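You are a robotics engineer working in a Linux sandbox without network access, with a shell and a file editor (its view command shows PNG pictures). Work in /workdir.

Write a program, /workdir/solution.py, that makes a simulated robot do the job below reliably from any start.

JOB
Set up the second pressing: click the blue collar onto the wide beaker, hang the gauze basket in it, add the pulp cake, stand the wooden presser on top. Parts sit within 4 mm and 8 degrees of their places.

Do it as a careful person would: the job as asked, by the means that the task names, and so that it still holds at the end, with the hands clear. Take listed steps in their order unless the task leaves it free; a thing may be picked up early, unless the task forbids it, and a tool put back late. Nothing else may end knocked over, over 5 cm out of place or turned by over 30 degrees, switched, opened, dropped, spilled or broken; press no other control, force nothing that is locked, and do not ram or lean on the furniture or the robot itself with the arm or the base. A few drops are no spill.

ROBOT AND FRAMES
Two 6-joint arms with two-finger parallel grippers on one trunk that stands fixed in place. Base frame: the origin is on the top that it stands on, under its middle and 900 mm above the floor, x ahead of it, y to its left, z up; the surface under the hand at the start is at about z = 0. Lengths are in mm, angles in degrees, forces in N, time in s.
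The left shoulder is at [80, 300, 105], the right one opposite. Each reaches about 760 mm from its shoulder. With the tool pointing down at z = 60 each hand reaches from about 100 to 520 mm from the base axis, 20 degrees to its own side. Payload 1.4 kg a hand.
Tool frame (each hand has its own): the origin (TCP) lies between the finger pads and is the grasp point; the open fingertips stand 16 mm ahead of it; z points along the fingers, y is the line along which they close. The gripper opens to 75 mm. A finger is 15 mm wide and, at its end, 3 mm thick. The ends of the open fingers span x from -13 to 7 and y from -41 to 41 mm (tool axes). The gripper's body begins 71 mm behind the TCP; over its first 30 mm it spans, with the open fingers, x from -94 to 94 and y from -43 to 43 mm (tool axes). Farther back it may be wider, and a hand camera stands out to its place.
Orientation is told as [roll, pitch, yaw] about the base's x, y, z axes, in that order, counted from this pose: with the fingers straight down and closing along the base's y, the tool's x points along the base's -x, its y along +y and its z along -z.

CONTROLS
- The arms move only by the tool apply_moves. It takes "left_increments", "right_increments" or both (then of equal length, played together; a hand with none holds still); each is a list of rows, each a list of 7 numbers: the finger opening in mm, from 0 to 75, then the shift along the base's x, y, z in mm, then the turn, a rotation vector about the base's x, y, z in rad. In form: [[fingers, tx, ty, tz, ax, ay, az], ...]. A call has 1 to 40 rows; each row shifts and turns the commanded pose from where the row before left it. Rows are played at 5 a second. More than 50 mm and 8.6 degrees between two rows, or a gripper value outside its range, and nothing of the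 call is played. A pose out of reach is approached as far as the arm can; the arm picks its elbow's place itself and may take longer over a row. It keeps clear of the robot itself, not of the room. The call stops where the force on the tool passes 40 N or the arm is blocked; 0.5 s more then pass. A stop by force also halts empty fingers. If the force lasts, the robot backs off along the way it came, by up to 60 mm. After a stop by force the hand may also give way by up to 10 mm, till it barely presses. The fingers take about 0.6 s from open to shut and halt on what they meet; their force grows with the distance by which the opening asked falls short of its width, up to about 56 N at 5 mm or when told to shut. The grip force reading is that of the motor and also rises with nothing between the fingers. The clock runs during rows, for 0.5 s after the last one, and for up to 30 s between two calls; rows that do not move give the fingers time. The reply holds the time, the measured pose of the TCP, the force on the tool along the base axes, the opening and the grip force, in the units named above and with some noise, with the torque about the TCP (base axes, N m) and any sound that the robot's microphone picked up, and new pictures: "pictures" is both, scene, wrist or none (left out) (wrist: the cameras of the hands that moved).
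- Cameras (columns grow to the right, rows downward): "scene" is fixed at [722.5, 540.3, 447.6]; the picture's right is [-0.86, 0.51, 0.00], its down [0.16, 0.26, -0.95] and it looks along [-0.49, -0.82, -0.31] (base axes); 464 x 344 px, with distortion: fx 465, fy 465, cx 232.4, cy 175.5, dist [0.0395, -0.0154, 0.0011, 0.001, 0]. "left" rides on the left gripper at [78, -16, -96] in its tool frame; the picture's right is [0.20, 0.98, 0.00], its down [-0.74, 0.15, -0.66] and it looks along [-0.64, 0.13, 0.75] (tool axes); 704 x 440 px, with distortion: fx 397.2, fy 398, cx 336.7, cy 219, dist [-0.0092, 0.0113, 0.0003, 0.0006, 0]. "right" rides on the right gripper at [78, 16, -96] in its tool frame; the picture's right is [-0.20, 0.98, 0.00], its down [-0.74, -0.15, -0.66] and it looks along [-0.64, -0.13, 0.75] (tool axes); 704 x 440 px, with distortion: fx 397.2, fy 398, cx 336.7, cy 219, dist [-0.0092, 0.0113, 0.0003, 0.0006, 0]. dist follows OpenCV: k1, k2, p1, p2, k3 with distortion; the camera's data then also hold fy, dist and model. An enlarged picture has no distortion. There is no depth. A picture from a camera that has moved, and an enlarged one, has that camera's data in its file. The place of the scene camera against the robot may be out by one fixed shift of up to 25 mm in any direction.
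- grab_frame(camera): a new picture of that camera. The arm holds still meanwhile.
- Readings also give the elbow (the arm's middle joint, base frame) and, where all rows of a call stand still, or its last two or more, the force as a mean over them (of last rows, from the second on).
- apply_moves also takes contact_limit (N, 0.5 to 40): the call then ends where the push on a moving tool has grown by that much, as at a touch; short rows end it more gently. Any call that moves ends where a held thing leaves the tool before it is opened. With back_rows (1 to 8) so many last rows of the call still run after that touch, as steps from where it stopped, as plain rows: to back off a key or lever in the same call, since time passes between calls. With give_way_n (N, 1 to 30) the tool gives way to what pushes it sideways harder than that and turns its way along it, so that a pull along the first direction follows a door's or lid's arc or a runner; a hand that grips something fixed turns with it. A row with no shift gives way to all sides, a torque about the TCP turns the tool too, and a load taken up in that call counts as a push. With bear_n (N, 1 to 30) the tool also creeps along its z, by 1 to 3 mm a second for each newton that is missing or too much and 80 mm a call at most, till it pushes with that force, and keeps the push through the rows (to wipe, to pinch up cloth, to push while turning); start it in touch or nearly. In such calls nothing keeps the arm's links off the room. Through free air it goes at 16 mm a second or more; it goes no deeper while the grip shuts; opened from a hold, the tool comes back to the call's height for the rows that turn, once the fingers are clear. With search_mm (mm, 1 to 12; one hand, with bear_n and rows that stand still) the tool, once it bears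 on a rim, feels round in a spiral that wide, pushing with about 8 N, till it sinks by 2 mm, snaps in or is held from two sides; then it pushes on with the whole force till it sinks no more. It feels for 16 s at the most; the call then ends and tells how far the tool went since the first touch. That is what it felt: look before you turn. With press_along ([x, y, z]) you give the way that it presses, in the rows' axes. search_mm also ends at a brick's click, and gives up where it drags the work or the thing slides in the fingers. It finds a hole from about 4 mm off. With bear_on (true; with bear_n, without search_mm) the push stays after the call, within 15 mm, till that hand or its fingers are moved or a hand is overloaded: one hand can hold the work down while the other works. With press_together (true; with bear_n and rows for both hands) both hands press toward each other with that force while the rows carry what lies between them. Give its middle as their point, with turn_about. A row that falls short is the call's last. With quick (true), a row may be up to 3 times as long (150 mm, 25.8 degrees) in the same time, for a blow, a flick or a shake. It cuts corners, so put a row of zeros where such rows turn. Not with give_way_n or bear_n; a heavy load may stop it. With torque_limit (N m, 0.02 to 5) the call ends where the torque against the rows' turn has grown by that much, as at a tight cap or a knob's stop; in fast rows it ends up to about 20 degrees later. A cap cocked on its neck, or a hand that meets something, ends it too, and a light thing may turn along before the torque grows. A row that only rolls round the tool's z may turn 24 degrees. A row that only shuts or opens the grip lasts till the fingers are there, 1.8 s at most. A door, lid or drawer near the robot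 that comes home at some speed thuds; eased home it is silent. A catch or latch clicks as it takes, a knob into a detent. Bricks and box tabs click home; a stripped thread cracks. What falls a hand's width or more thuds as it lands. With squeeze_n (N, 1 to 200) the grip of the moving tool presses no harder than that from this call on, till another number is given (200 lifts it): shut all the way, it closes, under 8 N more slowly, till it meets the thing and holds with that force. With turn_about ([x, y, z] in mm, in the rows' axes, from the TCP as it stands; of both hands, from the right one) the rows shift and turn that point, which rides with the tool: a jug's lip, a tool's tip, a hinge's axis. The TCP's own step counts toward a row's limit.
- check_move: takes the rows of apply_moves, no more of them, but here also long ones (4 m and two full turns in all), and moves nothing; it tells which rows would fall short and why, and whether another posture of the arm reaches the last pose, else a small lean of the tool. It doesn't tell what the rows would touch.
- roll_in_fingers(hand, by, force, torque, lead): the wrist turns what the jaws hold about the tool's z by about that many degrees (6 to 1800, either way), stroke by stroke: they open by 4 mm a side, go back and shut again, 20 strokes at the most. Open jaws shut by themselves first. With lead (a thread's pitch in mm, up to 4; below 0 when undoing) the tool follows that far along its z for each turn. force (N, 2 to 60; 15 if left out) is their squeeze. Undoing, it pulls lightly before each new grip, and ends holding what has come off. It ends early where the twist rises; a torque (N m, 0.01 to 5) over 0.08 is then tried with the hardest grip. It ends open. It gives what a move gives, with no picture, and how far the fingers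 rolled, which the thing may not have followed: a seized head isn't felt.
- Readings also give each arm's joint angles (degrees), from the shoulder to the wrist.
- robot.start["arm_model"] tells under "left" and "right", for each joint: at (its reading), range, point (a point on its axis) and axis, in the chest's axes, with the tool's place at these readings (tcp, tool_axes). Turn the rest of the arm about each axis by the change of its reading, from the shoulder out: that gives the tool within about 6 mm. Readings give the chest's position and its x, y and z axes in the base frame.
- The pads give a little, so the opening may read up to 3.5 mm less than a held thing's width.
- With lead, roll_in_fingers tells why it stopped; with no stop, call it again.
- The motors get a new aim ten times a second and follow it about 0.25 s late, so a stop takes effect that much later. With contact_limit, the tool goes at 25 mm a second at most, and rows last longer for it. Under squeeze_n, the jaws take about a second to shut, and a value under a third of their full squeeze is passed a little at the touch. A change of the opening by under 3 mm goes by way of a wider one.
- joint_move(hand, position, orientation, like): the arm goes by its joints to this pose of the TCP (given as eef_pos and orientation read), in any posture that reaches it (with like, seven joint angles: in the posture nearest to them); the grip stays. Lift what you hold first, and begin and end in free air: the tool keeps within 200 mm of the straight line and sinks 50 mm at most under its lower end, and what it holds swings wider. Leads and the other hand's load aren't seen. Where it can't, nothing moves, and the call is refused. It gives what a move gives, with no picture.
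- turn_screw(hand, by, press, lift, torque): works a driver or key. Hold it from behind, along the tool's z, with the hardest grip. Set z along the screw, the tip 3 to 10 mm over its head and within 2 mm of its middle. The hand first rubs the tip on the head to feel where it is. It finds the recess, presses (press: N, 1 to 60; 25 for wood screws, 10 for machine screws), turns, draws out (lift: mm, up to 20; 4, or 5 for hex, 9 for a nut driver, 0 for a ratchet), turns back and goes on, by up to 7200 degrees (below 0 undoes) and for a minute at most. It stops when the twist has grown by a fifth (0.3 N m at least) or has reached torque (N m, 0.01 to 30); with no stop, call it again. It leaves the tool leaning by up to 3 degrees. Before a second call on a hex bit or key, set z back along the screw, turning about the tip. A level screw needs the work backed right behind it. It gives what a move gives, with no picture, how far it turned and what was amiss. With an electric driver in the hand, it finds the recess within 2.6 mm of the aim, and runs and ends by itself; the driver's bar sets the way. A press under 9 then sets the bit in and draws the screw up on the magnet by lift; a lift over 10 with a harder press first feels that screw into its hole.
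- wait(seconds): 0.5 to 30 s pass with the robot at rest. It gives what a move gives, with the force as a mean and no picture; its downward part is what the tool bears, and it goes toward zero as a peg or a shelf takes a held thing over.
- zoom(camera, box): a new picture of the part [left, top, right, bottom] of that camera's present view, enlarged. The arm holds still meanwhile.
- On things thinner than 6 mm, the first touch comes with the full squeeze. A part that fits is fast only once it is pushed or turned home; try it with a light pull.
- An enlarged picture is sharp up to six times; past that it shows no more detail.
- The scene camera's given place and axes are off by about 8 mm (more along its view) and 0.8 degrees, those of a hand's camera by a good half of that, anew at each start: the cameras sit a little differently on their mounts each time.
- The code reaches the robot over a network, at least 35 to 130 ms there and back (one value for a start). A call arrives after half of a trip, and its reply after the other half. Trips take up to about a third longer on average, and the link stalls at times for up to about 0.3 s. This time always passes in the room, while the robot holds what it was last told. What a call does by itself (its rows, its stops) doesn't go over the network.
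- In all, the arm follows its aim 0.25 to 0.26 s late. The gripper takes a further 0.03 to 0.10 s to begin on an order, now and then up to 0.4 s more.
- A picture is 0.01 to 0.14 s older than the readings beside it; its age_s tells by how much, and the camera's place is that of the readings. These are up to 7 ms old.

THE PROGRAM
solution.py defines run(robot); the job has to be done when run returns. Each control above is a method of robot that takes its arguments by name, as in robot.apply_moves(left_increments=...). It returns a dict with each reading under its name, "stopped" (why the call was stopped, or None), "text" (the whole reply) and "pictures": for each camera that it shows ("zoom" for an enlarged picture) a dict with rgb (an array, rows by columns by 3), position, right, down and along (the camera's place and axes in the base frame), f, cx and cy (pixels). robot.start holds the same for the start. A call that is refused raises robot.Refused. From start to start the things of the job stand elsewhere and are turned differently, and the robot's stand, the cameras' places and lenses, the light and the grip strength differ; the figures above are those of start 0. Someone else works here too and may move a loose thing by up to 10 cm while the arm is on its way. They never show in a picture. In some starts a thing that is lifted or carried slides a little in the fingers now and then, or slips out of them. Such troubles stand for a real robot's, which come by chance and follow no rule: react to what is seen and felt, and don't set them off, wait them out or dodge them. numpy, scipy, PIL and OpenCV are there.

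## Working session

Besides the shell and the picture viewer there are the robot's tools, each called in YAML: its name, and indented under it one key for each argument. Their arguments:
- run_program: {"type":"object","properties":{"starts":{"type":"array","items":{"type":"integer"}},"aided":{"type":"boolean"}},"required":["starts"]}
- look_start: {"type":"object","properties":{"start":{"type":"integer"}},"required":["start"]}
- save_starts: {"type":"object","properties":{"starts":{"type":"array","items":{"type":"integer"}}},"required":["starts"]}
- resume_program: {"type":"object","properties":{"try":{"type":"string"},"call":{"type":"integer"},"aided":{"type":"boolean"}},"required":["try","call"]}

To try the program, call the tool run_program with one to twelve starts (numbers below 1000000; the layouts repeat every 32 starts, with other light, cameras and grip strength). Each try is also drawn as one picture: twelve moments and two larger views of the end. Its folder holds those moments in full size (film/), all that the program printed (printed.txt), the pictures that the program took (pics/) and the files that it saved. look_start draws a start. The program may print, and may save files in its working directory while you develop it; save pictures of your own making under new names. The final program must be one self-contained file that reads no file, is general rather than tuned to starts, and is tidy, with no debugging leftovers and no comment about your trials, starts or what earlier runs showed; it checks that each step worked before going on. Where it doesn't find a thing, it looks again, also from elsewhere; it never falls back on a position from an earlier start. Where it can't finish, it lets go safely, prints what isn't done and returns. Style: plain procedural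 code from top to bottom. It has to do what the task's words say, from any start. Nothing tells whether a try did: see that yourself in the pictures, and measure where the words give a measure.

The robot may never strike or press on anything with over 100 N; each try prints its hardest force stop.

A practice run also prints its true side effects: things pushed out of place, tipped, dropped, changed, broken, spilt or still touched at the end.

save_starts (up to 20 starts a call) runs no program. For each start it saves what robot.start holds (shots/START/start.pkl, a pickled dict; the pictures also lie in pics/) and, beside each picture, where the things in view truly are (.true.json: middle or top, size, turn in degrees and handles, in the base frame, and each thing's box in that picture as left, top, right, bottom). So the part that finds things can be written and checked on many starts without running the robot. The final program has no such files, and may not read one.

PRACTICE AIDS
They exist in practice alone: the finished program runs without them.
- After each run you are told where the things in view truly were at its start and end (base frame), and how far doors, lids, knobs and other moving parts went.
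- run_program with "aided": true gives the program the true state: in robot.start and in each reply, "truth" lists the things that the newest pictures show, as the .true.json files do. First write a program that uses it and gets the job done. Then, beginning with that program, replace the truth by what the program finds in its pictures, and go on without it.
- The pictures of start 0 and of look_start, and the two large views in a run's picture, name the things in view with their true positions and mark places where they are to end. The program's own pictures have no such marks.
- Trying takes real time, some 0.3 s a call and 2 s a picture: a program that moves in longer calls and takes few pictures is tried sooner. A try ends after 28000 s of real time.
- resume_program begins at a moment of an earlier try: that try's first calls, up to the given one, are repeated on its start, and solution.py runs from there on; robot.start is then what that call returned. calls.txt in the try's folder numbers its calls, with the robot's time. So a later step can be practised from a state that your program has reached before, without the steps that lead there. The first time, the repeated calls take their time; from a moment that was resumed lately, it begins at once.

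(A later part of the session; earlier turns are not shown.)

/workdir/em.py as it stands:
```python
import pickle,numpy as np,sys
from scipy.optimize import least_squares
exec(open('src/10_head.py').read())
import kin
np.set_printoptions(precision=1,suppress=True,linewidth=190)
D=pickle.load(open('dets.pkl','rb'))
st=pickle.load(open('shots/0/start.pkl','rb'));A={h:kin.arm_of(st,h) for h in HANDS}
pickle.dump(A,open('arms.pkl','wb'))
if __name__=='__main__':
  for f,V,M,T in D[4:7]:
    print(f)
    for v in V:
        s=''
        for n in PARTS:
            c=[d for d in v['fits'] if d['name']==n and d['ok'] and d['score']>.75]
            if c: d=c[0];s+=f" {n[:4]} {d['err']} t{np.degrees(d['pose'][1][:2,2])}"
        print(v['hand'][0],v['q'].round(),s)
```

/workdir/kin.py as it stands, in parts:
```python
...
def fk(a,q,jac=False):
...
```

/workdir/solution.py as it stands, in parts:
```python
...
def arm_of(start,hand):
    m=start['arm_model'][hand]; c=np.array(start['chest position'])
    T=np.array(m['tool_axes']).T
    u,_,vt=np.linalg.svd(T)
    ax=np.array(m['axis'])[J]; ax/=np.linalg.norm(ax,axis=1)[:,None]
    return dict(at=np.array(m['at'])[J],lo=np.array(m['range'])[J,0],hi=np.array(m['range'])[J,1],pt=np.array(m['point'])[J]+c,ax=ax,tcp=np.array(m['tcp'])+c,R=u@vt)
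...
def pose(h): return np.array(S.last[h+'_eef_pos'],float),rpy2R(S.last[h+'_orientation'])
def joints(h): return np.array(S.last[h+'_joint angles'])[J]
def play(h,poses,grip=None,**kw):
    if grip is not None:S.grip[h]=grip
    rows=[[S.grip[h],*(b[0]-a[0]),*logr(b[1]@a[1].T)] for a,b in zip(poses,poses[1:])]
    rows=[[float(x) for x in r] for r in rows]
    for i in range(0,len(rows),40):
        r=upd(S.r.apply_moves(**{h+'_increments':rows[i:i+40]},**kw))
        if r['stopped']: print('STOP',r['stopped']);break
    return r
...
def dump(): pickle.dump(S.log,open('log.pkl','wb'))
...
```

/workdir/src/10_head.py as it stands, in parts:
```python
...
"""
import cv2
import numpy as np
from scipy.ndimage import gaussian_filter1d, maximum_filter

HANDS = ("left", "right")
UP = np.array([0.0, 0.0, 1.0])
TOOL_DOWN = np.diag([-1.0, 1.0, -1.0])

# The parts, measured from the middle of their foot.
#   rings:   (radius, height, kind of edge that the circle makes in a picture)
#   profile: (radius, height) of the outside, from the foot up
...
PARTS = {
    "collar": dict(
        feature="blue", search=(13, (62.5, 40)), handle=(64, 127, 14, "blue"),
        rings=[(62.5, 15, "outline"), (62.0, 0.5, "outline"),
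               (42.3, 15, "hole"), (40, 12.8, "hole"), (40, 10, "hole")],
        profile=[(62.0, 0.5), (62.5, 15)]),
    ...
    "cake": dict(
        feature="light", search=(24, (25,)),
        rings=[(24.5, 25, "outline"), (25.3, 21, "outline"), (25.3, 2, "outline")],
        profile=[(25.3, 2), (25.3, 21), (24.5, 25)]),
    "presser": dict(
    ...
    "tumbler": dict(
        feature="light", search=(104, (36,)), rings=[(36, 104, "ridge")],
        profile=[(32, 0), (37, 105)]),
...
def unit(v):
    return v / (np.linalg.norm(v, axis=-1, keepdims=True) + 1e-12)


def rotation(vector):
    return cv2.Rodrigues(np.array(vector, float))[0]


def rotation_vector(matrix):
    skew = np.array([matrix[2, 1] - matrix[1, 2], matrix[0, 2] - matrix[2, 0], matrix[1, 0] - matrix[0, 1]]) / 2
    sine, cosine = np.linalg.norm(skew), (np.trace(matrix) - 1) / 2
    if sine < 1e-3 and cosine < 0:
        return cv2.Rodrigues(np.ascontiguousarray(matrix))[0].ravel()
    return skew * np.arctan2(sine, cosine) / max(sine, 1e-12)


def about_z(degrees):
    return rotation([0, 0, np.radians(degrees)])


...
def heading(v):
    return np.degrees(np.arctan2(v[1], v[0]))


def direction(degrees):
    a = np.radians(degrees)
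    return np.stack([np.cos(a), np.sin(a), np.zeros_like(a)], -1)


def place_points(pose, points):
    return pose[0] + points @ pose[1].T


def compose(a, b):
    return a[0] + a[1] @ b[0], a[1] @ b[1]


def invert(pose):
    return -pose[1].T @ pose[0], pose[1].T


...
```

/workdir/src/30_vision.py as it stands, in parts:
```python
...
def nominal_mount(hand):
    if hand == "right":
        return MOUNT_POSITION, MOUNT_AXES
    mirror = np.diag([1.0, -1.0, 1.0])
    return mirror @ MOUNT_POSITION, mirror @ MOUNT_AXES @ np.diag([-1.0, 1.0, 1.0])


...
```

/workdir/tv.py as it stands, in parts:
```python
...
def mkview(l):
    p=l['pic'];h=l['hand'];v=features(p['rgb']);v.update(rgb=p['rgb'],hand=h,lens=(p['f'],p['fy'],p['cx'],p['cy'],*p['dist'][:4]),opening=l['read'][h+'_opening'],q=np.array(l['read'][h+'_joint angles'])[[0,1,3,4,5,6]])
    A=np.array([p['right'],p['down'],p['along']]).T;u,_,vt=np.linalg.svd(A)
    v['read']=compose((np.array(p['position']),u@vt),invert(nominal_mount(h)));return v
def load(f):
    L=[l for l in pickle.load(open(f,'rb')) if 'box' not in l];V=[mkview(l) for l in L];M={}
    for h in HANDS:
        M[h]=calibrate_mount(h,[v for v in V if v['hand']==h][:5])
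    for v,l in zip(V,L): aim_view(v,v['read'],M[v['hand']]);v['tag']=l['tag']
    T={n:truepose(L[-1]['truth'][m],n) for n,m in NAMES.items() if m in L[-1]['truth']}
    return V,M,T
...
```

```bash
cd /workdir && cat > em2.py <<'E'
from em import *
def res(x,h,V,M,T,names=('collar','beaker','basket'),verbose=False,mode=0):
    out=[]
    for v in V:
        if v['hand']!=h: continue
        a=A[h];p0,R0,Jm,P=kin.fk(a,v['q'],True)
        dq=x[:6].copy()
        if mode>=1:
            # gravity torque of a 1 kg mass near the wrist, plus the links
            com=p0-R0[:,2]*90
            tau=np.array([np.cross(com-P[i],[0,0,-1.])@Jm[3:,i] for i in range(6)])/300
            dq+=x[9:15]*tau
        t=kin.fk(a,v['q']+dq)
        corr=compose(t,invert((p0,R0)));tool=compose(corr,v['read'])
        m=M[h];cam=compose(tool,(m[0],rotation(np.radians(x[6:9]))@m[1]))
        X=compose(cam,invert(v['camera']))
        for n in names:
            c=[d for d in v['fits'] if d['name']==n and d['ok'] and d['score']>.8]
            if not c or n not in T: continue
            d=c[0];P1=compose(X,d['pose']);piv=PARTS[n]['search'][0]*UP
            e=np.r_[place_points(P1,piv)-place_points(T[n],piv),np.cross(UP,P1[1][:,2])[:2]]
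            C=np.linalg.inv(d['information']+np.diag([1e-4,1e-4,1e-4,10,10]))+np.diag([1,1,1,np.radians(.7)**2,np.radians(.7)**2])
            if n=='beaker':C[3:,3:]+=np.eye(2)*np.radians(2)**2
            out.append(np.linalg.cholesky(np.linalg.inv(C)).T@e)
            if verbose: print('   ',v['q'].round(),n,e[:3],np.degrees(e[3:]),np.sqrt(np.diag(C))[:3],round(np.linalg.norm(out[-1]),1))
    return np.r_[np.concatenate(out),x[:6]/2,x[6:9]/.4,x[9:]/2]
if __name__=='__main__':
  for f,V,M,T in D[4:]:
    for h in HANDS:
        s=least_squares(res,np.zeros(9),args=(h,V,M,T),loss='soft_l1')
        s1=least_squares(res,np.zeros(15),args=(h,V,M,T),kwargs=dict(mode=1),loss='soft_l1')
        print(f[5:16],h,len(s.fun)//5-1,round(s.cost,1),s.x,round(s1.cost,1),s1.x[:6],s1.x[9:])
        if '44' in f or '35' in f: res(s.x,h,V,M,T,verbose=True)
E
python3 em2.py
```

```text
010_start35 left 8 13.3 [ 1.   0.  -0.5 -0.2  0.7 -0.2 -0.2 -0.1  0.1] 11.3 [ 0.9 -1.   0.6 -0.4  0.6 -0.2] [ 0.   1.3 -1.   0.5  1.   0.6]
    [  8. -25.  95.  82.  79.  57.] collar [-0.1 -1.5 -0. ] [0.2 1.6] [1.  1.  1.2] 2.3
    [ 42. -29. 106.  81.  61. 112.] beaker [-1.   0.2 -1.8] [0.1 0.8] [1.  1.  1.4] 1.9
    [ 21.  -6.  82.  80.  62. 114.] beaker [0.  0.4 0.1] [ 0.1 -0.3] [1.  1.  1.4] 0.4
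    [  1. -21.  90.  81.  75. 113.] collar [ 0.6 -0.2  3.2] [-1.9 -0.6] [1.  1.  1.4] 2.5
    [  4. -28. 104.  82.  99. 112.] collar [ 0.4  1.2 -0.5] [0.6 0.9] [1.1 1.  1.2] 1.5
    [  8. -27. 119.  78.  83. -33.] collar [ 1.6 -1.8 -0. ] [0.3 1.2] [1.  1.  1.1] 2.9
    [  8. -27. 119.  78.  83. -33.] beaker [-1.5  2.2  1.2] [1.1 1. ] [1.6 2.6 1.7] 1.1
    [ 55.   7.  91.  78.  88. -24.] beaker [2.  0.6 2.4] [0.2 0.8] [1. 1. 1.] 3.1
010_start35 right 5 7.1 [-1.   0.1  0.6  1.5  0.4  1.   0.5  0.1  0.2] 7.1 [-1.   0.2  0.4  1.4  0.4  0.9] [-0.  -0.2  0.2 -0.1  0.2 -0.4]
    [ 42. -28. 104.  81.  62. 112.] beaker [-1.2 -0.5  3.1] [0.3 1.3] [1.7 1.5 4.1] 0.8
    [ 21.  -7.  83.  81.  62. 113.] beaker [ 1.2 -0.2 -2.1] [-0.7  1.7] [1.2 1.4 4.5] 1.7
    [ 21.  -7.  83.  81.  62. 113.] basket [-2.6  0.7  1.7] [0.7 0.5] [1.  1.  1.3] 3.2
    [  1. -20.  90.  82.  75. 112.] basket [ 0.  -1.  -1.1] [-0.2  0.4] [1.  1.  1.3] 1.4
    [ 54. -14. 108.  76.  94.  28.] basket [-0.3  0.3 -0.1] [ 0.2 -0.3] [1. 1. 1.] 0.6
010_start41 left 3 4.1 [-0.2 -0.1  0.8 -0.3 -0.6  1.3 -0.1 -0.1  0. ] 3.8 [-0.2 -0.8  1.  -0.5 -0.6  1.5] [ 0.   0.6 -0.   0.5  0.1 -0.1]
010_start41 right 6 23.0 [-0.8  1.1 -0.2  1.  -0.8  0.8  1.2  0.5  0.1] 20.3 [-1.  -0.3  0.9  0.9 -0.9  0.8] [-0.   1.6 -0.8 -0.9 -1.9 -0.4]
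010_start44 left 7 16.8 [ 0.1 -0.2  0.6  0.5  1.8  2.8 -0.4 -0.5 -0.2] 15.4 [ 0.1 -1.3  0.8  0.3  2.   2.9] [-0.   0.7  0.1  1.5  0.5 -0.6]
    [ 42. -29. 106.  81.  61. 112.] collar [-6.  -0.   6.3] [-2.4  3. ] [1.2 1.  2.9] 5.3
    [ 42. -29. 106.  81.  61. 112.] beaker [-0.9 -0.7 -1.8] [0.9 0.7] [1.1 1.3 3.7] 1.5
    [ 20.  -6.  82.  81.  61. 112.] beaker [ 1.  -0.2 -2.3] [0.1 0.6] [1.2 1.2 2.4] 1.8
    [  1. -20.  90.  81.  75. 113.] collar [1.  2.3 1.8] [2.1 0.4] [1.  1.  1.3] 3.5
    [ 62. -20. 113.  78.  98.  44.] collar [-0.2  0.9 -0.1] [-0.   0.2] [1.  1.  1.1] 0.9
    [72. 25. 67. 83. 93. 32.] beaker [-1.2 -1.4  0.4] [-0.2 -0.1] [1. 1. 1.] 1.9
    [72. 25. 67. 83. 93. 32.] basket [0.5 0.6 0.2] [-0.3  0.7] [1.  1.1 1.1] 1.3
010_start44 right 4 10.0 [-3.4 -0.4  1.5  2.9  0.2  2.1  0.1  0.2  0.1] 8.5 [-2.8 -0.3  1.3  3.1  0.6  2.9] [ 0.   0.3 -0.  -2.9  0.3 -0.3]
    [ 42. -28. 103.  81.  62. 112.] beaker [-0.7 -0.1  0.5] [-0.2  1.9] [1.  1.2 1.5] 1.0
    [ 20.  -7.  82.  82.  61. 112.] beaker [1.5 1.9 0.1] [ 0.2 -0.1] [1.  1.  1.4] 2.4
    [ -0. -21.  90.  84.  74. 112.] basket [-3.2 -2.3 -2. ] [0.8 0.3] [1.  1.  1.3] 4.1
    [64. -4. 99. 75. 95. 32.] beaker [0.2 0.5 0.2] [ 1.3 -0.7] [1. 1. 1.] 0.9
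010_start47 left 6 17.9 [ 1.5  0.5 -0.4  0.6  4.2 -1.1 -0.5 -0.  -0. ] 17.5 [ 1.5 -0.1 -0.8  0.6  4.2 -1. ] [-0.   0.7  0.5 -0.1  0.4 -0.6]
010_start47 right 6 13.1 [-1.7  0.4 -0.1  1.7 -2.5 -0.6 -0.  -0.1 -0.1] 12.6 [-1.7  0.   0.1  1.6 -2.4 -0.6] [ 0.   0.3 -0.2  1.3 -0.6 -0.1]
010_start54 left 6 40.2 [-4.  -0.3  1.4  2.1 -4.2  2.9 -0.5 -0.4 -0. ] 38.5 [-4.  -0.3  2.9  2.1 -4.4  3. ] [-0.  -0.4 -1.2 -2.7  0.2 -0.2]
010_start54 right 7 16.7 [ 1.1  1.3 -1.8  0.5  0.6  3.3 -0.3 -0.2 -0.2] 12.2 [1.2 0.1 0.1 0.2 0.7 3.6] [-0.   1.2 -1.8  1.2  1.3  0.2]
010_start62 left 3 13.6 [ 0.7 -1.  -0.2 -1.1 -0.1  0.1  0.2  0.  -0.1] 9.6 [ 0.2 -3.7 -0.4 -0.9 -0.6  0.2] [ 0.   4.5 -0.   0.2 -0.1 -0. ]
010_start62 right 8 15.4 [-0.7  0.9 -0.7  1.2 -0.6 -0.8  0.3  0.1 -0.1] 12.3 [-0.7 -0.9  0.4  0.9 -0.7 -0.8] [ 0.   2.  -0.9  0.6  1.5 -0.2]Traceback (most recent call last):
  File "/workdir/em2.py", line 30, in <module>
    s=least_squares(res,np.zeros(9),args=(h,V,M,T),loss='soft_l1')
    return func(*args, **kwargs)
    vector_fun = VectorFunction(
        fun_wrapped,
    ...<6 lines>...
        workers=workers
    )
    self._update_fun()
    ~~~~~~~~~~~~~~~~^^
    self.f = self.fun_wrapped(xp_copy(self.x))
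             ~~~~~~~~~~~~~~~~^^^^^^^^^^^^^^^^^
    return np.atleast_1d(self.fun(x))
                         ~~~~~~~~^^^
    return self.f(x, *self.args, **self.kwargs)
           ~~~~~~^^^^^^^^^^^^^^^^^^^^^^^^^^^^^^
  File "/workdir/em2.py", line 26, in res
    return np.r_[np.concatenate(out),x[:6]/2,x[6:9]/.4,x[9:]/2]
                 ~~~~~~~~~~~~~~^^^^^
ValueError: need at least one array to concatenate
```

```bash
cd /workdir && cat > em3.py <<'E'
from em2 import *
E={n:[] for n in PARTS};F=[]
for f,V,M,T in D:
    for h in HANDS:
        try: s=least_squares(res,np.zeros(9),args=(h,V,M,T),loss='soft_l1')
        except Exception: continue
        if len(s.fun)<30: continue
        x=s.x
        for v in V:
            if v['hand']!=h: continue
            p0=kin.fk(A[h],v['q']);t=kin.fk(A[h],v['q']+x[:6]);m=M[h]
            cam=compose(compose(compose(t,invert(p0)),v['read']),(m[0],rotation(np.radians(x[6:9]))@m[1]));X=compose(cam,invert(v['camera']))
            for d in v['fits']:
                n=d['name']
                if n not in T or d['score']<.75: continue
                piv=PARTS[n]['search'][0]*UP;p=place_points(compose(X,d['pose']),piv);q=place_points(T[n],piv)
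                if d['ok']:
                    E[n].append([np.linalg.norm(p-cam[0])/np.linalg.norm(q-cam[0]),np.linalg.norm(q-cam[0]),np.degrees(np.arccos((cam[0]-q)[2]/np.linalg.norm(q-cam[0]))),*(cam[0]+(p-cam[0])*np.linalg.norm(q-cam[0])/np.linalg.norm(p-cam[0])-q)])
                elif abs(d['pose'][0][2])<28: F.append((f[5:16],n,d['pose'][0].round(),round(d['score'],2),round(d['seen'],2),d['handle'],T['beaker'][0][1]))
np.set_printoptions(precision=3)
for n,e in E.items():
    e=np.array(e);print(n,len(e),'scale pct',np.percentile(e[:,0],[10,25,50,75,90]),'near',np.median(e[e[:,1]<np.median(e[:,1]),0]),np.median(e[:,1]),'lat',np.median(e[:,3:],0),np.std(e[:,3:],0))
for x in F: print(x)
import json
for t in json.load(open('shots/0/pics/000_scene.true.json'))['things'] if isinstance(json.load(open('shots/0/pics/000_scene.true.json')),dict) else json.load(open('shots/0/pics/000_scene.true.json')): print({k:t[k] for k in t if k in('name','centre','size','yaw','foot_top_z')})
E
python3 em3.py; ls shots/0 shots/0/pics
```

```text
collar 31 scale pct [0.993 0.995 0.997 1.003 1.006] near 1.0023147401830412 382.367450447615 lat [-0.196  0.851  0.023] [3.17  2.545 1.485]
beaker 48 scale pct [0.994 0.998 1.001 1.004 1.006] near 0.9990702132364905 332.65416850071944 lat [-0.255 -0.099 -0.071] [1.227 1.38  0.625]
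basket 23 scale pct [0.998 0.999 1.001 1.003 1.008] near 1.0001960640104142 312.0680446622803 lat [-0.069  0.153 -0.077] [1.637 1.221 0.945]
cake 33 scale pct [1.021 1.036 1.044 1.055 1.072] near 1.0425023693320021 384.2043851220909 lat [-1.447 -1.108 -0.211] [3.009 3.157 2.247]
presser 35 scale pct [0.971 0.977 0.983 0.989 0.991] near 0.9842324164773144 400.37435373457464 lat [-0.921  0.12  -0.187] [2.206 2.821 1.219]
tumbler 21 scale pct [0.959 0.963 0.967 0.974 0.98 ] near 0.9633066567820188 324.9188535405393 lat [-1.232 -0.452  0.032] [2.403 2.5   1.301]
('009_start32', 'tumbler', array([ 361., -339.,  -27.]), np.float64(0.77), np.float64(0.51), False, np.float64(-285.0))
('009_start32', 'tumbler', array([ 383., -342.,  -23.]), np.float32(1.0), np.float64(1.0), False, np.float64(-285.0))
('009_start32', 'tumbler', array([ 533., -343.,   19.]), np.float32(0.76), np.float64(1.0), False, np.float64(-285.0))
('009_start32', 'beaker', array([211., -81., -23.]), np.float32(0.99), np.float64(1.0), False, np.float64(-285.0))
('009_start32', 'tumbler', array([ 154., -116.,    1.]), np.float32(0.94), np.float64(0.87), False, np.float64(-285.0))
('009_start43', 'tumbler', array([374.,  52., -19.]), np.float32(1.0), np.float64(1.0), False, np.float64(115.0))
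('009_start43', 'tumbler', array([78., 11., 16.]), np.float64(0.77), np.float64(0.57), False, np.float64(115.0))
('009_start43', 'tumbler', array([333.,  50., -18.]), np.float64(0.81), np.float64(0.51), False, np.float64(115.0))
('009_start43', 'tumbler', array([191., 262.,  -0.]), np.float64(0.79), np.float64(0.55), False, np.float64(115.0))
('009_start53', 'tumbler', array([ 364., -335.,  -28.]), np.float64(0.79), np.float64(0.49), False, np.float64(-285.0))
('009_start53', 'beaker', array([ 197., -132.,  -28.]), np.float32(0.77), np.float64(0.82), False, np.float64(-285.0))
('009_start53', 'tumbler', array([ 373., -334.,  -28.]), np.float32(1.0), np.float64(1.0), False, np.float64(-285.0))
('009_start53', 'tumbler', array([ 518., -353.,   12.]), np.float32(1.0), np.float64(1.0), False, np.float64(-285.0))
('009_start53', 'tumbler', array([ 80., -21.,   3.]), np.float64(0.79), np.float64(0.5), False, np.float64(-285.0))
('009_start56', 'tumbler', array([336., -23., -19.]), np.float32(1.0), np.float64(1.0), False, np.float64(65.0))
('009_start56', 'tumbler', array([222., -65., -23.]), np.float32(0.79), np.float64(0.74), False, np.float64(65.0))
('009_start56', 'tumbler', array([298., -15., -23.]), np.float64(0.93), np.float64(0.63), False, np.float64(65.0))
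('009_start56', 'tumbler', array([193., -59.,  21.]), np.float32(0.93), np.float64(1.0), False, np.float64(65.0))
('010_start35', 'tumbler', array([170., -48.,  12.]), np.float64(0.89), np.float64(0.64), False, np.float64(65.0))
('010_start35', 'tumbler', array([346.,   4., -27.]), np.float32(1.0), np.float64(1.0), False, np.float64(65.0))
('010_start35', 'tumbler', array([75., 17., 15.]), np.float64(0.83), np.float64(0.59), False, np.float64(65.0))
('010_start35', 'tumbler', array([207., 284.,  -5.]), np.float32(0.99), np.float64(0.88), False, np.float64(65.0))
('010_start35', 'tumbler', array([192., 156.,  24.]), np.float32(0.87), np.float64(0.72), False, np.float64(65.0))
('010_start35', 'tumbler', array([325.,  -4., -15.]), np.float32(1.0), np.float64(1.0), False, np.float64(65.0))
('010_start35', 'tumbler', array([180., -68.,  21.]), np.float64(0.87), np.float64(0.57), False, np.float64(65.0))
('010_start35', 'tumbler', array([361., -15., -16.]), np.float32(1.0), np.float64(1.0), False, np.float64(65.0))
('010_start35', 'tumbler', array([208., -74., -22.]), np.float32(0.83), np.float64(1.0), False, np.float64(65.0))
('010_start35', 'cake', array([ 354., -140.,   25.]), np.float32(0.82), np.float64(1.0), False, np.float64(65.0))
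('010_start35', 'tumbler', array([211., -91., -24.]), np.float64(1.0), np.float64(0.7), False, np.float64(65.0))
('010_start41', 'tumbler', array([ 365., -263.,  -27.]), np.float32(1.0), np.float64(1.0), False, np.float64(-185.0))
('010_start41', 'tumbler', array([ 222., -286.,    9.]), np.float32(0.79), np.float64(0.93), False, np.float64(-185.0))
('010_start41', 'beaker', array([147., -28., -22.]), np.float32(0.96), np.float64(0.87), False, np.float64(-185.0))
('010_start41', 'tumbler', array([183., -48., -25.]), np.float32(1.0), np.float64(1.0), False, np.float64(-185.0))
('010_start41', 'tumbler', array([ 387., -271.,  -13.]), np.float64(1.0), np.float64(0.7), False, np.float64(-185.0))
('010_start41', 'tumbler', array([ 240., -304.,    3.]), np.float32(0.83), np.float64(1.0), False, np.float64(-185.0))
('010_start41', 'tumbler', array([112., -53.,   9.]), np.float64(0.82), np.float64(0.58), False, np.float64(-185.0))
('010_start44', 'beaker', array([195., 100., -27.]), np.float64(0.83), np.float64(0.53), False, np.float64(-61.0))
('010_start44', 'tumbler', array([226., 106., -22.]), np.float32(1.0), np.float64(1.0), False, np.float64(-61.0))
('010_start44', 'beaker', array([217., 126., -27.]), np.float32(0.96), np.float64(1.0), False, np.float64(-61.0))
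('010_start44', 'tumbler', array([126., 126.,   1.]), np.float32(0.99), np.float64(0.88), False, np.float64(-61.0))
('010_start47', 'tumbler', array([312., -71., -24.]), np.float32(1.0), np.float64(1.0), False, np.float64(15.0))
('010_start47', 'tumbler', array([359., -67., -12.]), np.float64(0.79), np.float64(0.49), False, np.float64(15.0))
('010_start47', 'beaker', array([336., 163., -19.]), np.float32(0.88), np.float64(1.0), False, np.float64(15.0))
('010_start47', 'tumbler', array([267., 171.,   5.]), np.float32(0.93), np.float64(1.0), False, np.float64(15.0))
('010_start47', 'tumbler', array([342., -72., -23.]), np.float32(1.0), np.float64(1.0), False, np.float64(15.0))
('010_start47', 'tumbler', array([ 108., -111.,   14.]), np.float64(0.93), np.float64(0.63), False, np.float64(15.0))
('010_start47', 'tumbler', array([371., -81., -23.]), np.float32(1.0), np.float64(0.93), False, np.float64(15.0))
('010_start47', 'tumbler', array([ 143., -120.,   16.]), np.float32(0.83), np.float64(1.0), False, np.float64(15.0))
('010_start47', 'tumbler', array([297.,  70.,   5.]), np.float64(0.87), np.float64(0.61), False, np.float64(15.0))
('010_start47', 'tumbler', array([315.,  50.,   0.]), np.float32(0.91), np.float64(0.71), False, np.float64(15.0))
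('010_start54', 'beaker', array([261., 316., -22.]), np.float32(0.96), np.float64(1.0), False, np.float64(54.0))
('010_start54', 'tumbler', array([320.,  17.,  -4.]), np.float32(1.0), np.float64(1.0), False, np.float64(54.0))
('010_start54', 'tumbler', array([186.,  47.,  26.]), np.float32(0.82), np.float64(0.8), False, np.float64(54.0))
('010_start54', 'tumbler', array([349.,  41., -21.]), np.float32(1.0), np.float64(0.88), False, np.float64(54.0))
('010_start54', 'beaker', array([260., 327., -28.]), np.float32(0.95), np.float64(1.0), False, np.float64(54.0))
('010_start54', 'tumbler', array([203., 345.,  -1.]), np.float64(0.76), np.float64(0.53), False, np.float64(54.0))
('010_start54', 'basket', array([326.,  21., -18.]), np.float32(0.76), np.float64(0.7), False, np.float64(54.0))
('010_start54', 'tumbler', array([316.,   8., -27.]), np.float32(1.0), np.float64(1.0), False, np.float64(54.0))
('010_start54', 'tumbler', array([ 209., -106.,   19.]), np.float32(0.96), np.float64(1.0), False, np.float64(54.0))
('010_start54', 'tumbler', array([168., 178.,   3.]), np.float32(0.96), np.float64(1.0), False, np.float64(54.0))
('010_start54', 'tumbler', array([177.,  90.,  -9.]), np.float32(0.89), np.float64(1.0), False, np.float64(54.0))
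('010_start54', 'tumbler', array([156., -50.,  24.]), np.float32(0.85), np.float64(0.82), False, np.float64(54.0))
('010_start62', 'tumbler', array([ 231., -220.,    6.]), np.float32(0.93), np.float64(0.76), False, np.float64(-85.0))
('010_start62', 'beaker', array([177.,  83., -24.]), np.float64(0.77), np.float64(0.55), False, np.float64(-85.0))
('010_start62', 'tumbler', array([201., -76.,  14.]), np.float32(0.85), np.float64(0.71), False, np.float64(-85.0))
('010_start62', 'beaker', array([199.,  85., -24.]), np.float64(0.87), np.float64(0.6), False, np.float64(-85.0))
('010_start62', 'tumbler', array([206.,  69., -28.]), np.float64(0.83), np.float64(0.68), False, np.float64(-85.0))
('010_start62', 'tumbler', array([ 356., -133.,  -27.]), np.float64(0.77), np.float64(0.47), False, np.float64(-85.0))
('010_start62', 'tumbler', array([ 359., -155.,  -25.]), np.float32(1.0), np.float64(1.0), False, np.float64(-85.0))
('010_start62', 'tumbler', array([ 260., -232.,   19.]), np.float32(0.94), np.float64(1.0), False, np.float64(-85.0))
('010_start62', 'tumbler', array([188., -16.,   6.]), np.float32(0.95), np.float64(0.72), False, np.float64(-85.0))
('010_start85', 'tumbler', array([ 515., -357.,   15.]), np.float32(1.0), np.float64(1.0), False, np.float64(-285.0))
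('010_start85', 'tumbler', array([ 372., -334.,  -19.]), np.float64(0.89), np.float64(0.59), False, np.float64(-285.0))
('010_start85', 'tumbler', array([ 173., -155.,    7.]), np.float64(0.75), np.float64(0.51), False, np.float64(-285.0))
{'name': 'wide steel beaker', 'centre': [228.0, -285.0, 40.0], 'size': [112.0, 112.0, 80.0], 'yaw': -90.0, 'foot_top_z': [0.0, 80.0]}
{'name': 'gauze basket', 'centre': [167.0, -464.0, 30.0], 'size': [165.0, 94.0, 59.0], 'yaw': -86.0, 'foot_top_z': [0.0, 59.0]}
{'name': 'pulp cake', 'centre': [378.0, -369.0, 15.0], 'size': [52.0, 51.0, 26.0], 'yaw': -87.0, 'foot_top_z': [2.0, 28.0]}
{'name': 'wooden presser', 'centre': [345.0, -255.0, 39.0], 'size': [67.0, 67.0, 78.0], 'yaw': -90.0, 'foot_top_z': [0.0, 78.0]}
{'name': 'mixer speed dial', 'centre': [524.0, -356.0, 89.0]}
{'name': 'steel saucer', 'centre': [378.0, -369.0, 4.0], 'size': [90.0, 90.0, 7.0], 'yaw': -87.0, 'foot_top_z': [0.0, 7.0]}
{'name': 'teaspoon', 'centre': [500.0, 265.0, 7.0], 'size': [140.0, 29.0, 14.0], 'yaw': -6.0, 'foot_top_z': [0.0, 14.0]}
{'name': 'mixer reset button', 'centre': [590.0, -296.0, 86.0]}
{'name': 'square bowl', 'centre': [341.0, 117.0, 32.0], 'size': [135.0, 124.0, 57.0], 'yaw': -78.0, 'foot_top_z': [3.0, 60.0]}
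{'name': 'square plate', 'centre': [296.0, 156.0, 8.0], 'size': [227.0, 239.0, 17.0], 'yaw': -85.0, 'foot_top_z': [0.0, 17.0]}
{'name': 'steel tumbler', 'centre': [344.0, -487.0, 53.0], 'size': [74.0, 74.0, 105.0], 'yaw': -90.0, 'foot_top_z': [0.0, 105.0]}
{'name': 'strainer', 'centre': [447.0, -94.0, 76.0], 'size': [345.0, 180.0, 67.0], 'yaw': -139.0, 'foot_top_z': [42.0, 109.0]}
{'name': 'mixer grinder', 'centre': [628.0, -402.0, 100.0], 'size': [211.0, 208.0, 200.0], 'yaw': -132.0, 'foot_top_z': [0.0, 200.0]}
{'name': 'mixer coupler', 'centre': [628.0, -402.0, 184.0]}
{'name': 'mixer cord', 'centre': [497.0, -523.0, 18.0]}
{'name': 'coconut pulp', 'centre': [511.0, -40.0, 67.0]}
shots/0:
pics
start.pkl

shots/0/pics:
000_left.json
000_left.png
000_left.true.json
000_right.json
000_right.png
000_right.true.json
000_scene.json
000_scene.png
000_scene.true.json
```

```bash
cd /workdir && cat > src/20_arms.py <<'E'
# ---------------------------------------------------------------- arms

def make_arm(robot, hand):
    model, chest = robot.start["arm_model"][hand], np.array(robot.start["chest position"])
    left, _, right = np.linalg.svd(np.array(model["tool_axes"]).T)
    limits = np.array(model["range"], float)[JOINTS]
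    arm = SimpleNamespace(
        robot=robot, hand=hand, zero=np.array(model["at"])[JOINTS], low=limits[:, 0] + 3, high=limits[:, 1] - 3,
        points=np.array(model["point"])[JOINTS] + chest, axes=unit(np.array(model["axis"], float)[JOINTS]),
        tool=(np.array(model["tcp"]) + chest, left @ right), offsets=np.zeros(6), mount=nominal_mount(hand),
        grip=75.0, load=None)
    note(arm, robot.start)
    arm.command = arm.q
    return arm


def note(arm, reply):
    arm.q = np.array(reply[arm.hand + "_joint angles"], float)[JOINTS]
    arm.opening = reply[arm.hand + "_opening"]
    return reply


def chain(arm, angles):
    """The tool's pose and the joints' points and axes, for one posture or many."""
    turns = np.radians(angles - arm.zero)[..., None, None]
    shift, turned = np.zeros(angles.shape[:-1] + (3,)), np.eye(3)
    points, axes = [], []
    for i, (point, axis) in enumerate(zip(arm.points, arm.axes)):
        cross, turn = np.cross(np.eye(3), axis), turns[..., i, :, :]
        points.append(shift + turned @ point)
        turned = turned @ (np.eye(3) + np.sin(turn) * cross + (1 - np.cos(turn)) * (cross @ cross))
        axes.append(turned @ axis)
        shift = points[-1] - turned @ point
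    return (shift + turned @ arm.tool[0], turned @ arm.tool[1]), np.stack(points, -2), np.stack(axes, -2)


def tool_pose(arm, q=None):
    """Where the tool truly is at these joint readings (the present ones if none are given)."""
    return chain(arm, (arm.q if q is None else q) + arm.offsets)[0]


def solve(arm, pose, seed=None, lever=200.0):
    """Joint readings that come closest to one pose or many, and by how much they miss.

    A turn of one radian counts as much as `lever` mm: a short lever gives up the orientation first.
    """
    if seed is None:
        seed = np.tile([0.0, 0, 90, 70, 90, 0], pose[0].shape[:-1] + (1,))
        seed[..., 0] = heading(pose[0] - arm.points[0]) * arm.axes[0][2]
    q = np.clip(seed, arm.low, arm.high)
    for _ in range(30):
        (position, turned), points, axes = chain(arm, q + arm.offsets)
        miss = np.concatenate([pose[0] - position, lever / 2 * np.cross(turned, pose[1], axis=-2).sum(-1)], -1)
        slopes = np.concatenate([np.cross(axes, position[..., None, :] - points), lever * axes], -1)
        pull = (slopes @ miss[..., None])[..., 0]
        slopes = slopes * ~((q >= arm.high) & (pull > 0) | (q <= arm.low) & (pull < 0))[..., None]
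        step = np.degrees(np.linalg.solve(slopes @ np.swapaxes(slopes, -1, -2) + 100 * np.eye(6),
                                          slopes @ miss[..., None])[..., 0])
        if np.abs(step).max() < 0.005:
            break
        q = np.clip(q + step / np.maximum(1, np.abs(step).max(-1, keepdims=True) / 20), arm.low, arm.high)
    return q, np.linalg.norm(pose[0] - position, axis=-1) + lever / 1.4 * np.linalg.norm(turned - pose[1], axis=(-2, -1))


def play(arm, rows, **options):
    """Plays rows of shift and turn with the present grip; returns the last reply."""
    rows = [[float(arm.grip), *map(float, row)] for row in rows]
    for first in range(0, len(rows), 40):
        reply = note(arm, arm.robot.apply_moves(**{arm.hand + "_increments": rows[first:first + 40]}, **options))
        if reply["stopped"]:
            break
    return reply


def follow(arm, path, **options):
    """Takes the arm through these postures, commanding each joint ahead by as much as it trails."""
    reached, lead = arm.q, np.clip(arm.command - arm.q, -SLACK, SLACK)
    commands = [reached + lead]
    for q in path:
        moves = np.abs(q - reached) > 0.08
        lead = np.where(moves, SLACK * np.sign(q - reached), lead)
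        reached = np.where(moves, q, reached)
        commands.append(reached + lead)
    positions, axes = chain(arm, np.array(commands))[0]
    rows = []
    for i in range(len(path)):
        row = np.r_[positions[i + 1] - positions[i], rotation_vector(axes[i + 1] @ axes[i].T)]
        count = int(max(np.linalg.norm(row[:3]) / 45, np.linalg.norm(row[3:]) / 0.14)) + 1
        rows += [row / count] * count
    arm.command = commands[-1]
    return play(arm, rows + [np.zeros(6)], **options)


def eased(steps):
    """Shares of a move, row by row, that start and end slowly."""
    count = int(steps) + 1
    return (1 - np.cos(np.pi * np.arange(1, count + 1) / count))[:, None] / 2


def travel(arm, q):
    """Moves by the joints, for long ways above everything."""
    distance = np.linalg.norm(tool_pose(arm, q)[0] - tool_pose(arm)[0])
    return follow(arm, arm.q + eased(max(distance / 24, np.abs(q - arm.q).max() / 4.5) + 1) * (q - arm.q))


def glide(arm, pose, pace=10.0, lever=200.0, **options):
    """Moves the tool along a straight line, by about `pace` mm a row."""
    position, axes = tool_pose(arm)
    turn = rotation_vector(pose[1] @ axes.T)
    shares = eased(max(np.linalg.norm(pose[0] - position), 200 * np.linalg.norm(turn)) / pace)
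    poses = position + shares * (pose[0] - position), np.array([rotation(s * turn) @ axes for s in shares])
    return follow(arm, solve(arm, poses, np.tile(arm.q, (len(shares), 1)), lever)[0], **options)


def set_grip(arm, opening, squeeze=200):
    arm.grip = opening
    return play(arm, np.zeros((3, 6)), squeeze_n=squeeze)


E
python3 - <<'E'
import re
s=open('/workdir/src/10_head.py').read()
s=s.replace('import cv2\n','from types import SimpleNamespace\n\nimport cv2\n').replace('maximum_filter\n','maximum_filter\nfrom scipy.optimize import least_squares\n',1)
s=s.replace('''TOOL_DOWN = np.diag([-1.0, 1.0, -1.0])
''','''TOOL_DOWN = np.diag([-1.0, 1.0, -1.0])
JOINTS = [0, 1, 3, 4, 5, 6]  # the six of the seven joint readings that move
SLACK = np.array([0.45, 1.2, 0.9, 0.65, 0.8, 0.7])  # degrees by which friction holds each joint behind its command
''')
s=s.replace("return np.degrees(np.arctan2(v[1], v[0]))","return np.degrees(np.arctan2(v[..., 1], v[..., 0]))")
s=s.replace('''search=(24, (25,)),
        rings=[(24.5, 25, "outline"), (25.3, 21, "outline"), (25.3, 2, "outline")],
        profile=[(25.3, 2), (25.3, 21), (24.5, 25)]),''','''search=(24, (24,)),
        rings=[(23.5, 25, "outline"), (24.3, 21, "outline"), (24.3, 2, "outline")],
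        profile=[(24.3, 2), (24.3, 21), (23.5, 25)]),''')
s=s.replace('search=(104, (36,)), rings=[(36, 104, "ridge")]','search=(104, (37.2,)), rings=[(37.2, 104, "ridge")]')
open('/workdir/src/10_head.py','w').write(s)
E
cat > ex6.py <<'E'
def run(robot):
    np.set_printoptions(precision=2,suppress=True,linewidth=200)
    rng=np.random.default_rng(1);log=[]
    for h in HANDS:
        arm=make_arm(robot,h);s=1 if h=='right' else -1
        p,R=tool_pose(arm);glide(arm,(p+[-30,0,90],rotation([0,-.26,0])@TOOL_DOWN),20)
        for k in range(8):
            az=rng.uniform(-10,50);r=rng.uniform(190,380);base=np.r_[arm.points[0][:2],0]+r*direction(np.array(az*s))+[0,0,150]
            R=about_z(az*s+rng.uniform(-40,40))@rotation([0,-np.radians(rng.uniform(10,22)),0])@TOOL_DOWN
            q,m=solve(arm,(base,R));rp=travel(arm,q);print(h,'travel',m.round(2),arm.q-q,tool_pose(arm)[0]-base,rp[h+'_force']);
            for j in range(5):
                g=base+(rng.normal(0,3,3) if j<3 else [0,0,25*(j==3)])
                for it in range(2):
                    q0=arm.q;q=solve(arm,(g,R),arm.q)[0];lead0=np.clip(arm.command-arm.q,-SLACK,SLACK)
                    rp=glide(arm,(g,R),6);e=tool_pose(arm)[0]-g
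                    log.append((h,k,j,it,q0,q,arm.q,lead0,arm.command,e,rp[h+'_force']))
        print(rp['text'])
        travel(arm,np.array([0,-28,95,80,90,0.]))
    import pickle;pickle.dump(log,open('log.pkl','wb'))
E
cat src/10_head.py src/20_arms.py src/30_vision.py ex6.py > solution.py
```

```text
(no output)
```

run_program:
  starts: [35,41]

```text
start 35: the program ran to its end; ended at 255 s after 180 calls; force stops 0; side effects: none; picture: runs/011_start35/film.png
truly, at the start (base frame, mm): wide steel beaker middle [228.0, 65.0, 40.0], turned -90.0 degrees; gauze basket middle [189.0, -119.0, 30.0], turned -93.0 degrees; pulp cake middle [361.0, -11.0, 15.0], turned -85.0 degrees; wooden presser middle [345.0, 95.0, 39.0], turned -90.0 degrees; blue collar middle [237.0, 260.0, 8.0], turned 165.0 degrees; strainer middle [447.0, 257.0, 76.0], turned -139.0 degrees; coconut pulp middle [511.0, 311.0, 67.0]; steel pot middle [513.0, 311.0, 50.0], turned -90.0 degrees; kitchen scale tare button middle [545.0, -314.0, 19.0], slid to -0.0 (shut 0.0, open 2.0); steel tumbler middle [344.0, -137.0, 53.0], turned -90.0 degrees; mixer cord middle [497.0, -173.0, 18.0]; square bowl middle [341.0, 467.0, 32.0], turned -78.0 degrees; garlic bowl middle [220.0, -280.0, 12.0], turned -90.0 degrees; chilli paste bowl middle [235.0, 447.0, 18.0], turned -90.0 degrees; kitchen scale middle [600.0, -400.0, 9.0], turned 180.0 degrees; square plate middle [296.0, 506.0, 8.0], turned -85.0 degrees
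truly, at the end (base frame, mm): wide steel beaker middle [228.0, 65.0, 40.0], turned -90.0 degrees; gauze basket middle [189.0, -119.0, 30.0], turned -93.0 degrees; pulp cake middle [361.0, -11.0, 15.0], turned -85.0 degrees; wooden presser middle [345.0, 95.0, 39.0], turned -90.0 degrees; blue collar middle [237.0, 260.0, 8.0], turned 165.0 degrees; mixer plug middle [260.0, -523.0, 210.0], turned -180.0 degrees; socket switch middle [182.0, -530.0, 209.0], turned to 8.0 degrees (shut -8.0, open 8.0); garlic bowl middle [220.0, -280.0, 12.0], turned -90.0 degrees; steel tumbler middle [344.0, -137.0, 53.0], turned -90.0 degrees; strainer middle [447.0, 257.0, 76.0], turned -139.0 degrees; chilli paste bowl middle [235.0, 447.0, 18.0], turned -90.0 degrees; square bowl middle [341.0, 467.0, 32.0], turned -78.0 degrees; coconut pulp middle [511.0, 311.0, 67.0]; square plate middle [296.0, 506.0, 8.0], turned -85.0 degrees; steel pot middle [513.0, 311.0, 50.0], turned -90.0 degrees; mixer cord middle [497.0, -173.0, 18.0]
truly, parts that move: kitchen scale tare button slides from 0 (shut) to 2 (open) mm: -0 at the start, -0 to -0 on the way, -0 at the end; mixer speed dial turns from 0 (shut) to 105 (open) degrees: -0 at the start, -0 to -0 on the way, -0 at the end; socket switch turns from -8 (shut) to 8 (open) degrees: 8 at the start, 8 to 8 on the way, 8 at the end
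5.5, 1.1, -2.9]
left travel 0.0 [ 0.05 -0.68  0.12  0.03  0.12  0.  ] [-1.06  0.29  1.88] [2.3, 1.5, 2.4]
left travel 0.01 [ 0.09  0.11  0.4  -0.77 -0.11 -0.01] [ 0.92 -1.91 -2.33] [-3.2, 3.6, -2.9]
left travel 0.0 [ 0.21 -0.27 -0.47 -0.45 -0.4   0.32] [ 3.3  -2.44  3.41] [3.0, -0.4, 2.2]
time_s: 126.4
left_eef_pos: [326.1, 295.2, 147.7]
left_orientation: [-0.2, -13.0, -40.4]
left_force: [1.1, 1.3, 1.7]
left_ft_torque: [0.0, 0.06, -0.04]
left_opening: 75.0
left_gripper_force: 0.0
left_joint angles: [1.7, -2.8, 0.0, 101.2, 71.6, 81.7, -38.0]
left_elbow: [68.3, 299.3, 370.7]
right_eef_pos: [397.7, -294.6, 124.8]
right_orientation: [0.5, 0.6, -0.2]
right_force: [-0.2, 0.2, 0.5]
right_ft_torque: [0.01, 0.03, 0.02]
right_opening: 74.9
right_gripper_force: 0.1
right_joint angles: [0.6, 25.3, 0.0, 73.7, 81.5, 89.5, 0.8]
right_elbow: [192.9, -298.8, 345.4]
left joints allow a turn about the tool's z of: [80.0, -170.0]
chest position: [0.0, -0.0, 105.1]
chest axes: [[1.0, 0.0, 0.0], [0.0, 1.0, 0.0], [0.0, 0.0, 1.0]]
right travel 0.02 [ 0.2  -0.01 -0.21  0.15 -0.38  0.02] [-1.14  1.63  0.97] [1.4, 1.9, 2.2]
right travel 0.0 [ 0.18  0.31 -0.1   0.19  0.44  0.16] [-0.13 -0.23 -1.19] [-3.5, -1.4, -2.7]
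right travel 0.0 [-0.54 -0.22  0.16 -0.1  -0.5  -0.24] [ 0.03 -1.5   0.41] [2.8, 1.6, 1.6]
right travel 0.0 [-0.24  0.12  0.52 -0.2   0.14 -0.14] [-1.08 -1.7  -2.89] [-3.5, 1.0, -2.1]
right travel 0.0 [ 0.15  0.51 -0.48  0.31  0.26  0.02] [ 0.93  0.23 -0.65] [-3.2, -0.5, -2.0]
right travel 0.0 [-0.06 -0.26 -0.28  0.03 -0.18  0.31] [0.67 0.6  2.66] [3.5, 0.6, 2.5]
right travel 0.0 [-0.03 -0.27  0.29 -0.36 -0.34 -0.24] [ 0.46  0.67 -0.18] [3.9, -0.5, 1.8]
right travel 0.0 [-0.02 -0.67  0.06 -0.09  0.19 -0.02] [-0.15 -0.71  2.05] [3.0, -0.8, 1.5]
time_s: 252.3
left_eef_pos: [251.5, 300.5, 271.8]
left_orientation: [0.7, -35.4, 0.3]
left_force: [0.3, -0.5, -0.1]
left_ft_torque: [-0.01, 0.01, -0.03]
left_opening: 75.0
left_gripper_force: 0.0
left_joint angles: [0.7, -29.1, 0.0, 94.2, 79.5, 91.3, 0.9]
left_elbow: [-47.3, 300.6, 335.7]
right_eef_pos: [263.5, -232.3, 146.2]
right_orientation: [-0.2, -16.2, -3.4]
right_force: [0.9, 1.0, 1.9]
right_ft_torque: [-0.05, 0.01, -0.03]
right_opening: 74.9
right_gripper_force: 0.1
right_joint angles: [19.0, -17.3, 0.0, 113.6, 68.7, 96.3, 21.6]
right_elbow: [3.3, -318.1, 355.8]
right joints allow a turn about the tool's z of: [100.0, -150.0]
chest position: [0.0, -0.0, 105.1]
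chest axes: [[1.0, 0.0, 0.0], [0.0, 1.0, 0.0], [0.0, 0.0, 1.0]]

start 41: the program ran to its end; ended at 237 s after 180 calls; force stops 0; side effects: none; picture: runs/011_start41/film.png
truly, at the start (base frame, mm): wide steel beaker middle [228.0, -185.0, 40.0], turned -90.0 degrees; gauze basket middle [211.0, -354.0, 30.0], turned -94.0 degrees; pulp cake middle [383.0, -283.0, 15.0], turned -88.0 degrees; wooden presser middle [345.0, -155.0, 39.0], turned -90.0 degrees; blue collar middle [135.0, -9.0, 8.0], turned 93.0 degrees; steel saucer middle [383.0, -283.0, 4.0], turned -88.0 degrees; square bowl middle [341.0, 217.0, 32.0], turned -78.0 degrees; steel tumbler middle [344.0, -387.0, 53.0], turned -90.0 degrees; mixer speed dial middle [524.0, -256.0, 89.0], turned to -0.0 degrees (shut 0.0, open 105.0); square plate middle [296.0, 256.0, 8.0], turned -85.0 degrees; teaspoon middle [500.0, 365.0, 7.0], turned -6.0 degrees; mixer cord middle [497.0, -423.0, 18.0]; chilli paste bowl middle [235.0, 197.0, 18.0], turned -90.0 degrees; mixer grinder middle [628.0, -302.0, 100.0], turned -132.0 degrees; mixer coupler middle [628.0, -302.0, 184.0], turned to -0.0 degrees (shut 0.0, open 360.0); coconut pulp middle [511.0, 60.0, 67.0]
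truly, at the end (base frame, mm): wide steel beaker middle [228.0, -185.0, 40.0], turned -90.0 degrees; gauze basket middle [211.0, -354.0, 30.0], turned -94.0 degrees; pulp cake middle [383.0, -283.0, 15.0], turned -88.0 degrees; blue collar middle [135.0, -9.0, 8.0], turned 93.0 degrees; steel tumbler middle [344.0, -387.0, 53.0], turned -90.0 degrees; square bowl middle [341.0, 217.0, 32.0], turned -78.0 degrees; square plate middle [296.0, 256.0, 8.0], turned -85.0 degrees; chilli paste bowl middle [235.0, 197.0, 18.0], turned -90.0 degrees; steel saucer middle [383.0, -283.0, 4.0], turned -88.0 degrees; mixer speed dial middle [524.0, -256.0, 89.0], turned to -0.0 degrees (shut 0.0, open 105.0); peeled garlic clove middle [210.0, -528.0, 8.0]; garlic bowl middle [220.0, -530.0, 12.0], turned -90.0 degrees; peeled garlic clove middle [230.0, -531.0, 8.0]; mixer cord middle [497.0, -423.0, 18.0]; mixer coupler middle [628.0, -302.0, 184.0], turned to -0.0 degrees (shut 0.0, open 360.0); teaspoon middle [500.0, 365.0, 7.0], turned -6.0 degrees
truly, parts that move: mixer speed dial turns from 0 (shut) to 105 (open) degrees: -0 at the start, -0 to -0 on the way, -0 at the end; mixer coupler turns from 0 (shut) to 360 (open) degrees: -0 at the start, -0 to -0 on the way, -0 at the end
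.7, 0.4, -2.4]
left travel 0.0 [-0.05 -0.6  -0.11  0.08  0.03 -0.21] [-0.43  0.49  2.68] [2.8, 0.1, 2.0]
left travel 0.01 [ 0.09  0.2  -0.12 -0.33 -0.01  0.28] [ 1.07 -1.92 -0.58] [-3.2, 3.7, -2.5]
left travel 0.0 [-0.29 -0.27 -0.31  0.2  -0.6  -0.19] [ 0.2  -0.31  2.51] [2.9, -1.1, 1.0]
time_s: 116.7
left_eef_pos: [324.7, 295.5, 149.1]
left_orientation: [-0.2, -13.0, -40.6]
left_force: [0.0, 0.1, 1.6]
left_ft_torque: [0.0, 0.04, 0.06]
left_opening: 75.0
left_gripper_force: 0.1
left_joint angles: [1.6, -3.2, 0.0, 101.2, 71.9, 81.7, -38.3]
left_elbow: [64.8, 301.0, 368.9]
right_eef_pos: [398.0, -293.3, 124.5]
right_orientation: [0.7, 0.6, -0.3]
right_force: [0.4, 0.2, -0.5]
right_ft_torque: [0.03, 0.01, -0.04]
right_opening: 74.9
right_gripper_force: 0.0
right_joint angles: [0.6, 25.4, 0.0, 73.6, 81.6, 89.3, 1.0]
right_elbow: [194.2, -296.8, 344.1]
left joints allow a turn about the tool's z of: [80.0, -170.0]
chest position: [0.1, -0.1, 104.9]
chest axes: [[1.0, 0.0, 0.0], [0.0, 1.0, 0.0], [0.0, 0.0, 1.0]]
right travel 0.02 [ 0.27 -0.31 -0.04 -0.01 -0.08  0.41] [-1.15  1.32  1.44] [3.3, 0.4, 2.3]
right travel 0.0 [ 0.46  0.21  0.27  0.13  0.34 -0.15] [-1.76  0.97 -2.44] [-4.8, -0.9, -1.7]
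right travel 0.0 [-0.26 -0.3  -0.48  0.23 -0.41  0.04] [ 0.6  -0.08  3.78] [2.7, 1.2, 0.9]
right travel 0.0 [ 0.33 -0.08  0.19 -0.07 -0.06  0.04] [-0.45  1.88 -0.5 ] [-2.8, 0.9, -2.5]
right travel 0.0 [-0.07  0.3  -0.01  0.14  0.35 -0.2 ] [-0.24 -1.65 -1.79] [-5.1, -1.2, -2.2]
right travel 0.0 [-0.18 -0.27  0.1  -0.24 -0.09 -0.21] [ 0.58 -0.78  1.  ] [3.9, -0.5, 2.0]
right travel 0.0 [-0.25 -0.16 -0.35  0.07 -0.64  0.04] [0.95 0.68 2.19] [1.8, 0.5, 2.1]
right travel 0.0 [-0.14 -0.28 -0.27  0.15  0.18 -0.04] [ 0.44 -1.    2.17] [2.2, -0.6, 2.2]
time_s: 234.8
left_eef_pos: [250.6, 301.9, 271.0]
left_orientation: [0.3, -35.0, 0.6]
left_force: [-0.3, 0.1, -0.1]
left_ft_torque: [-0.03, -0.03, -0.02]
left_opening: 75.0
left_gripper_force: 0.0
left_joint angles: [-0.2, -29.1, 0.0, 94.3, 79.8, 90.5, 0.3]
left_elbow: [-47.5, 301.5, 335.9]
right_eef_pos: [262.6, -232.8, 151.3]
right_orientation: [-0.2, -16.9, -3.8]
right_force: [2.1, 2.0, 2.5]
right_ft_torque: [-0.01, 0.04, 0.06]
right_opening: 74.9
right_gripper_force: 0.0
right_joint angles: [19.2, -17.9, 0.0, 113.0, 69.4, 96.7, 22.1]
right_elbow: [2.8, -320.4, 359.3]
right joints allow a turn about the tool's z of: [100.0, -150.0]
chest position: [0.1, -0.1, 104.9]
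chest axes: [[1.0, 0.0, 0.0], [0.0, 1.0, 0.0], [0.0, 0.0, 1.0]]
```

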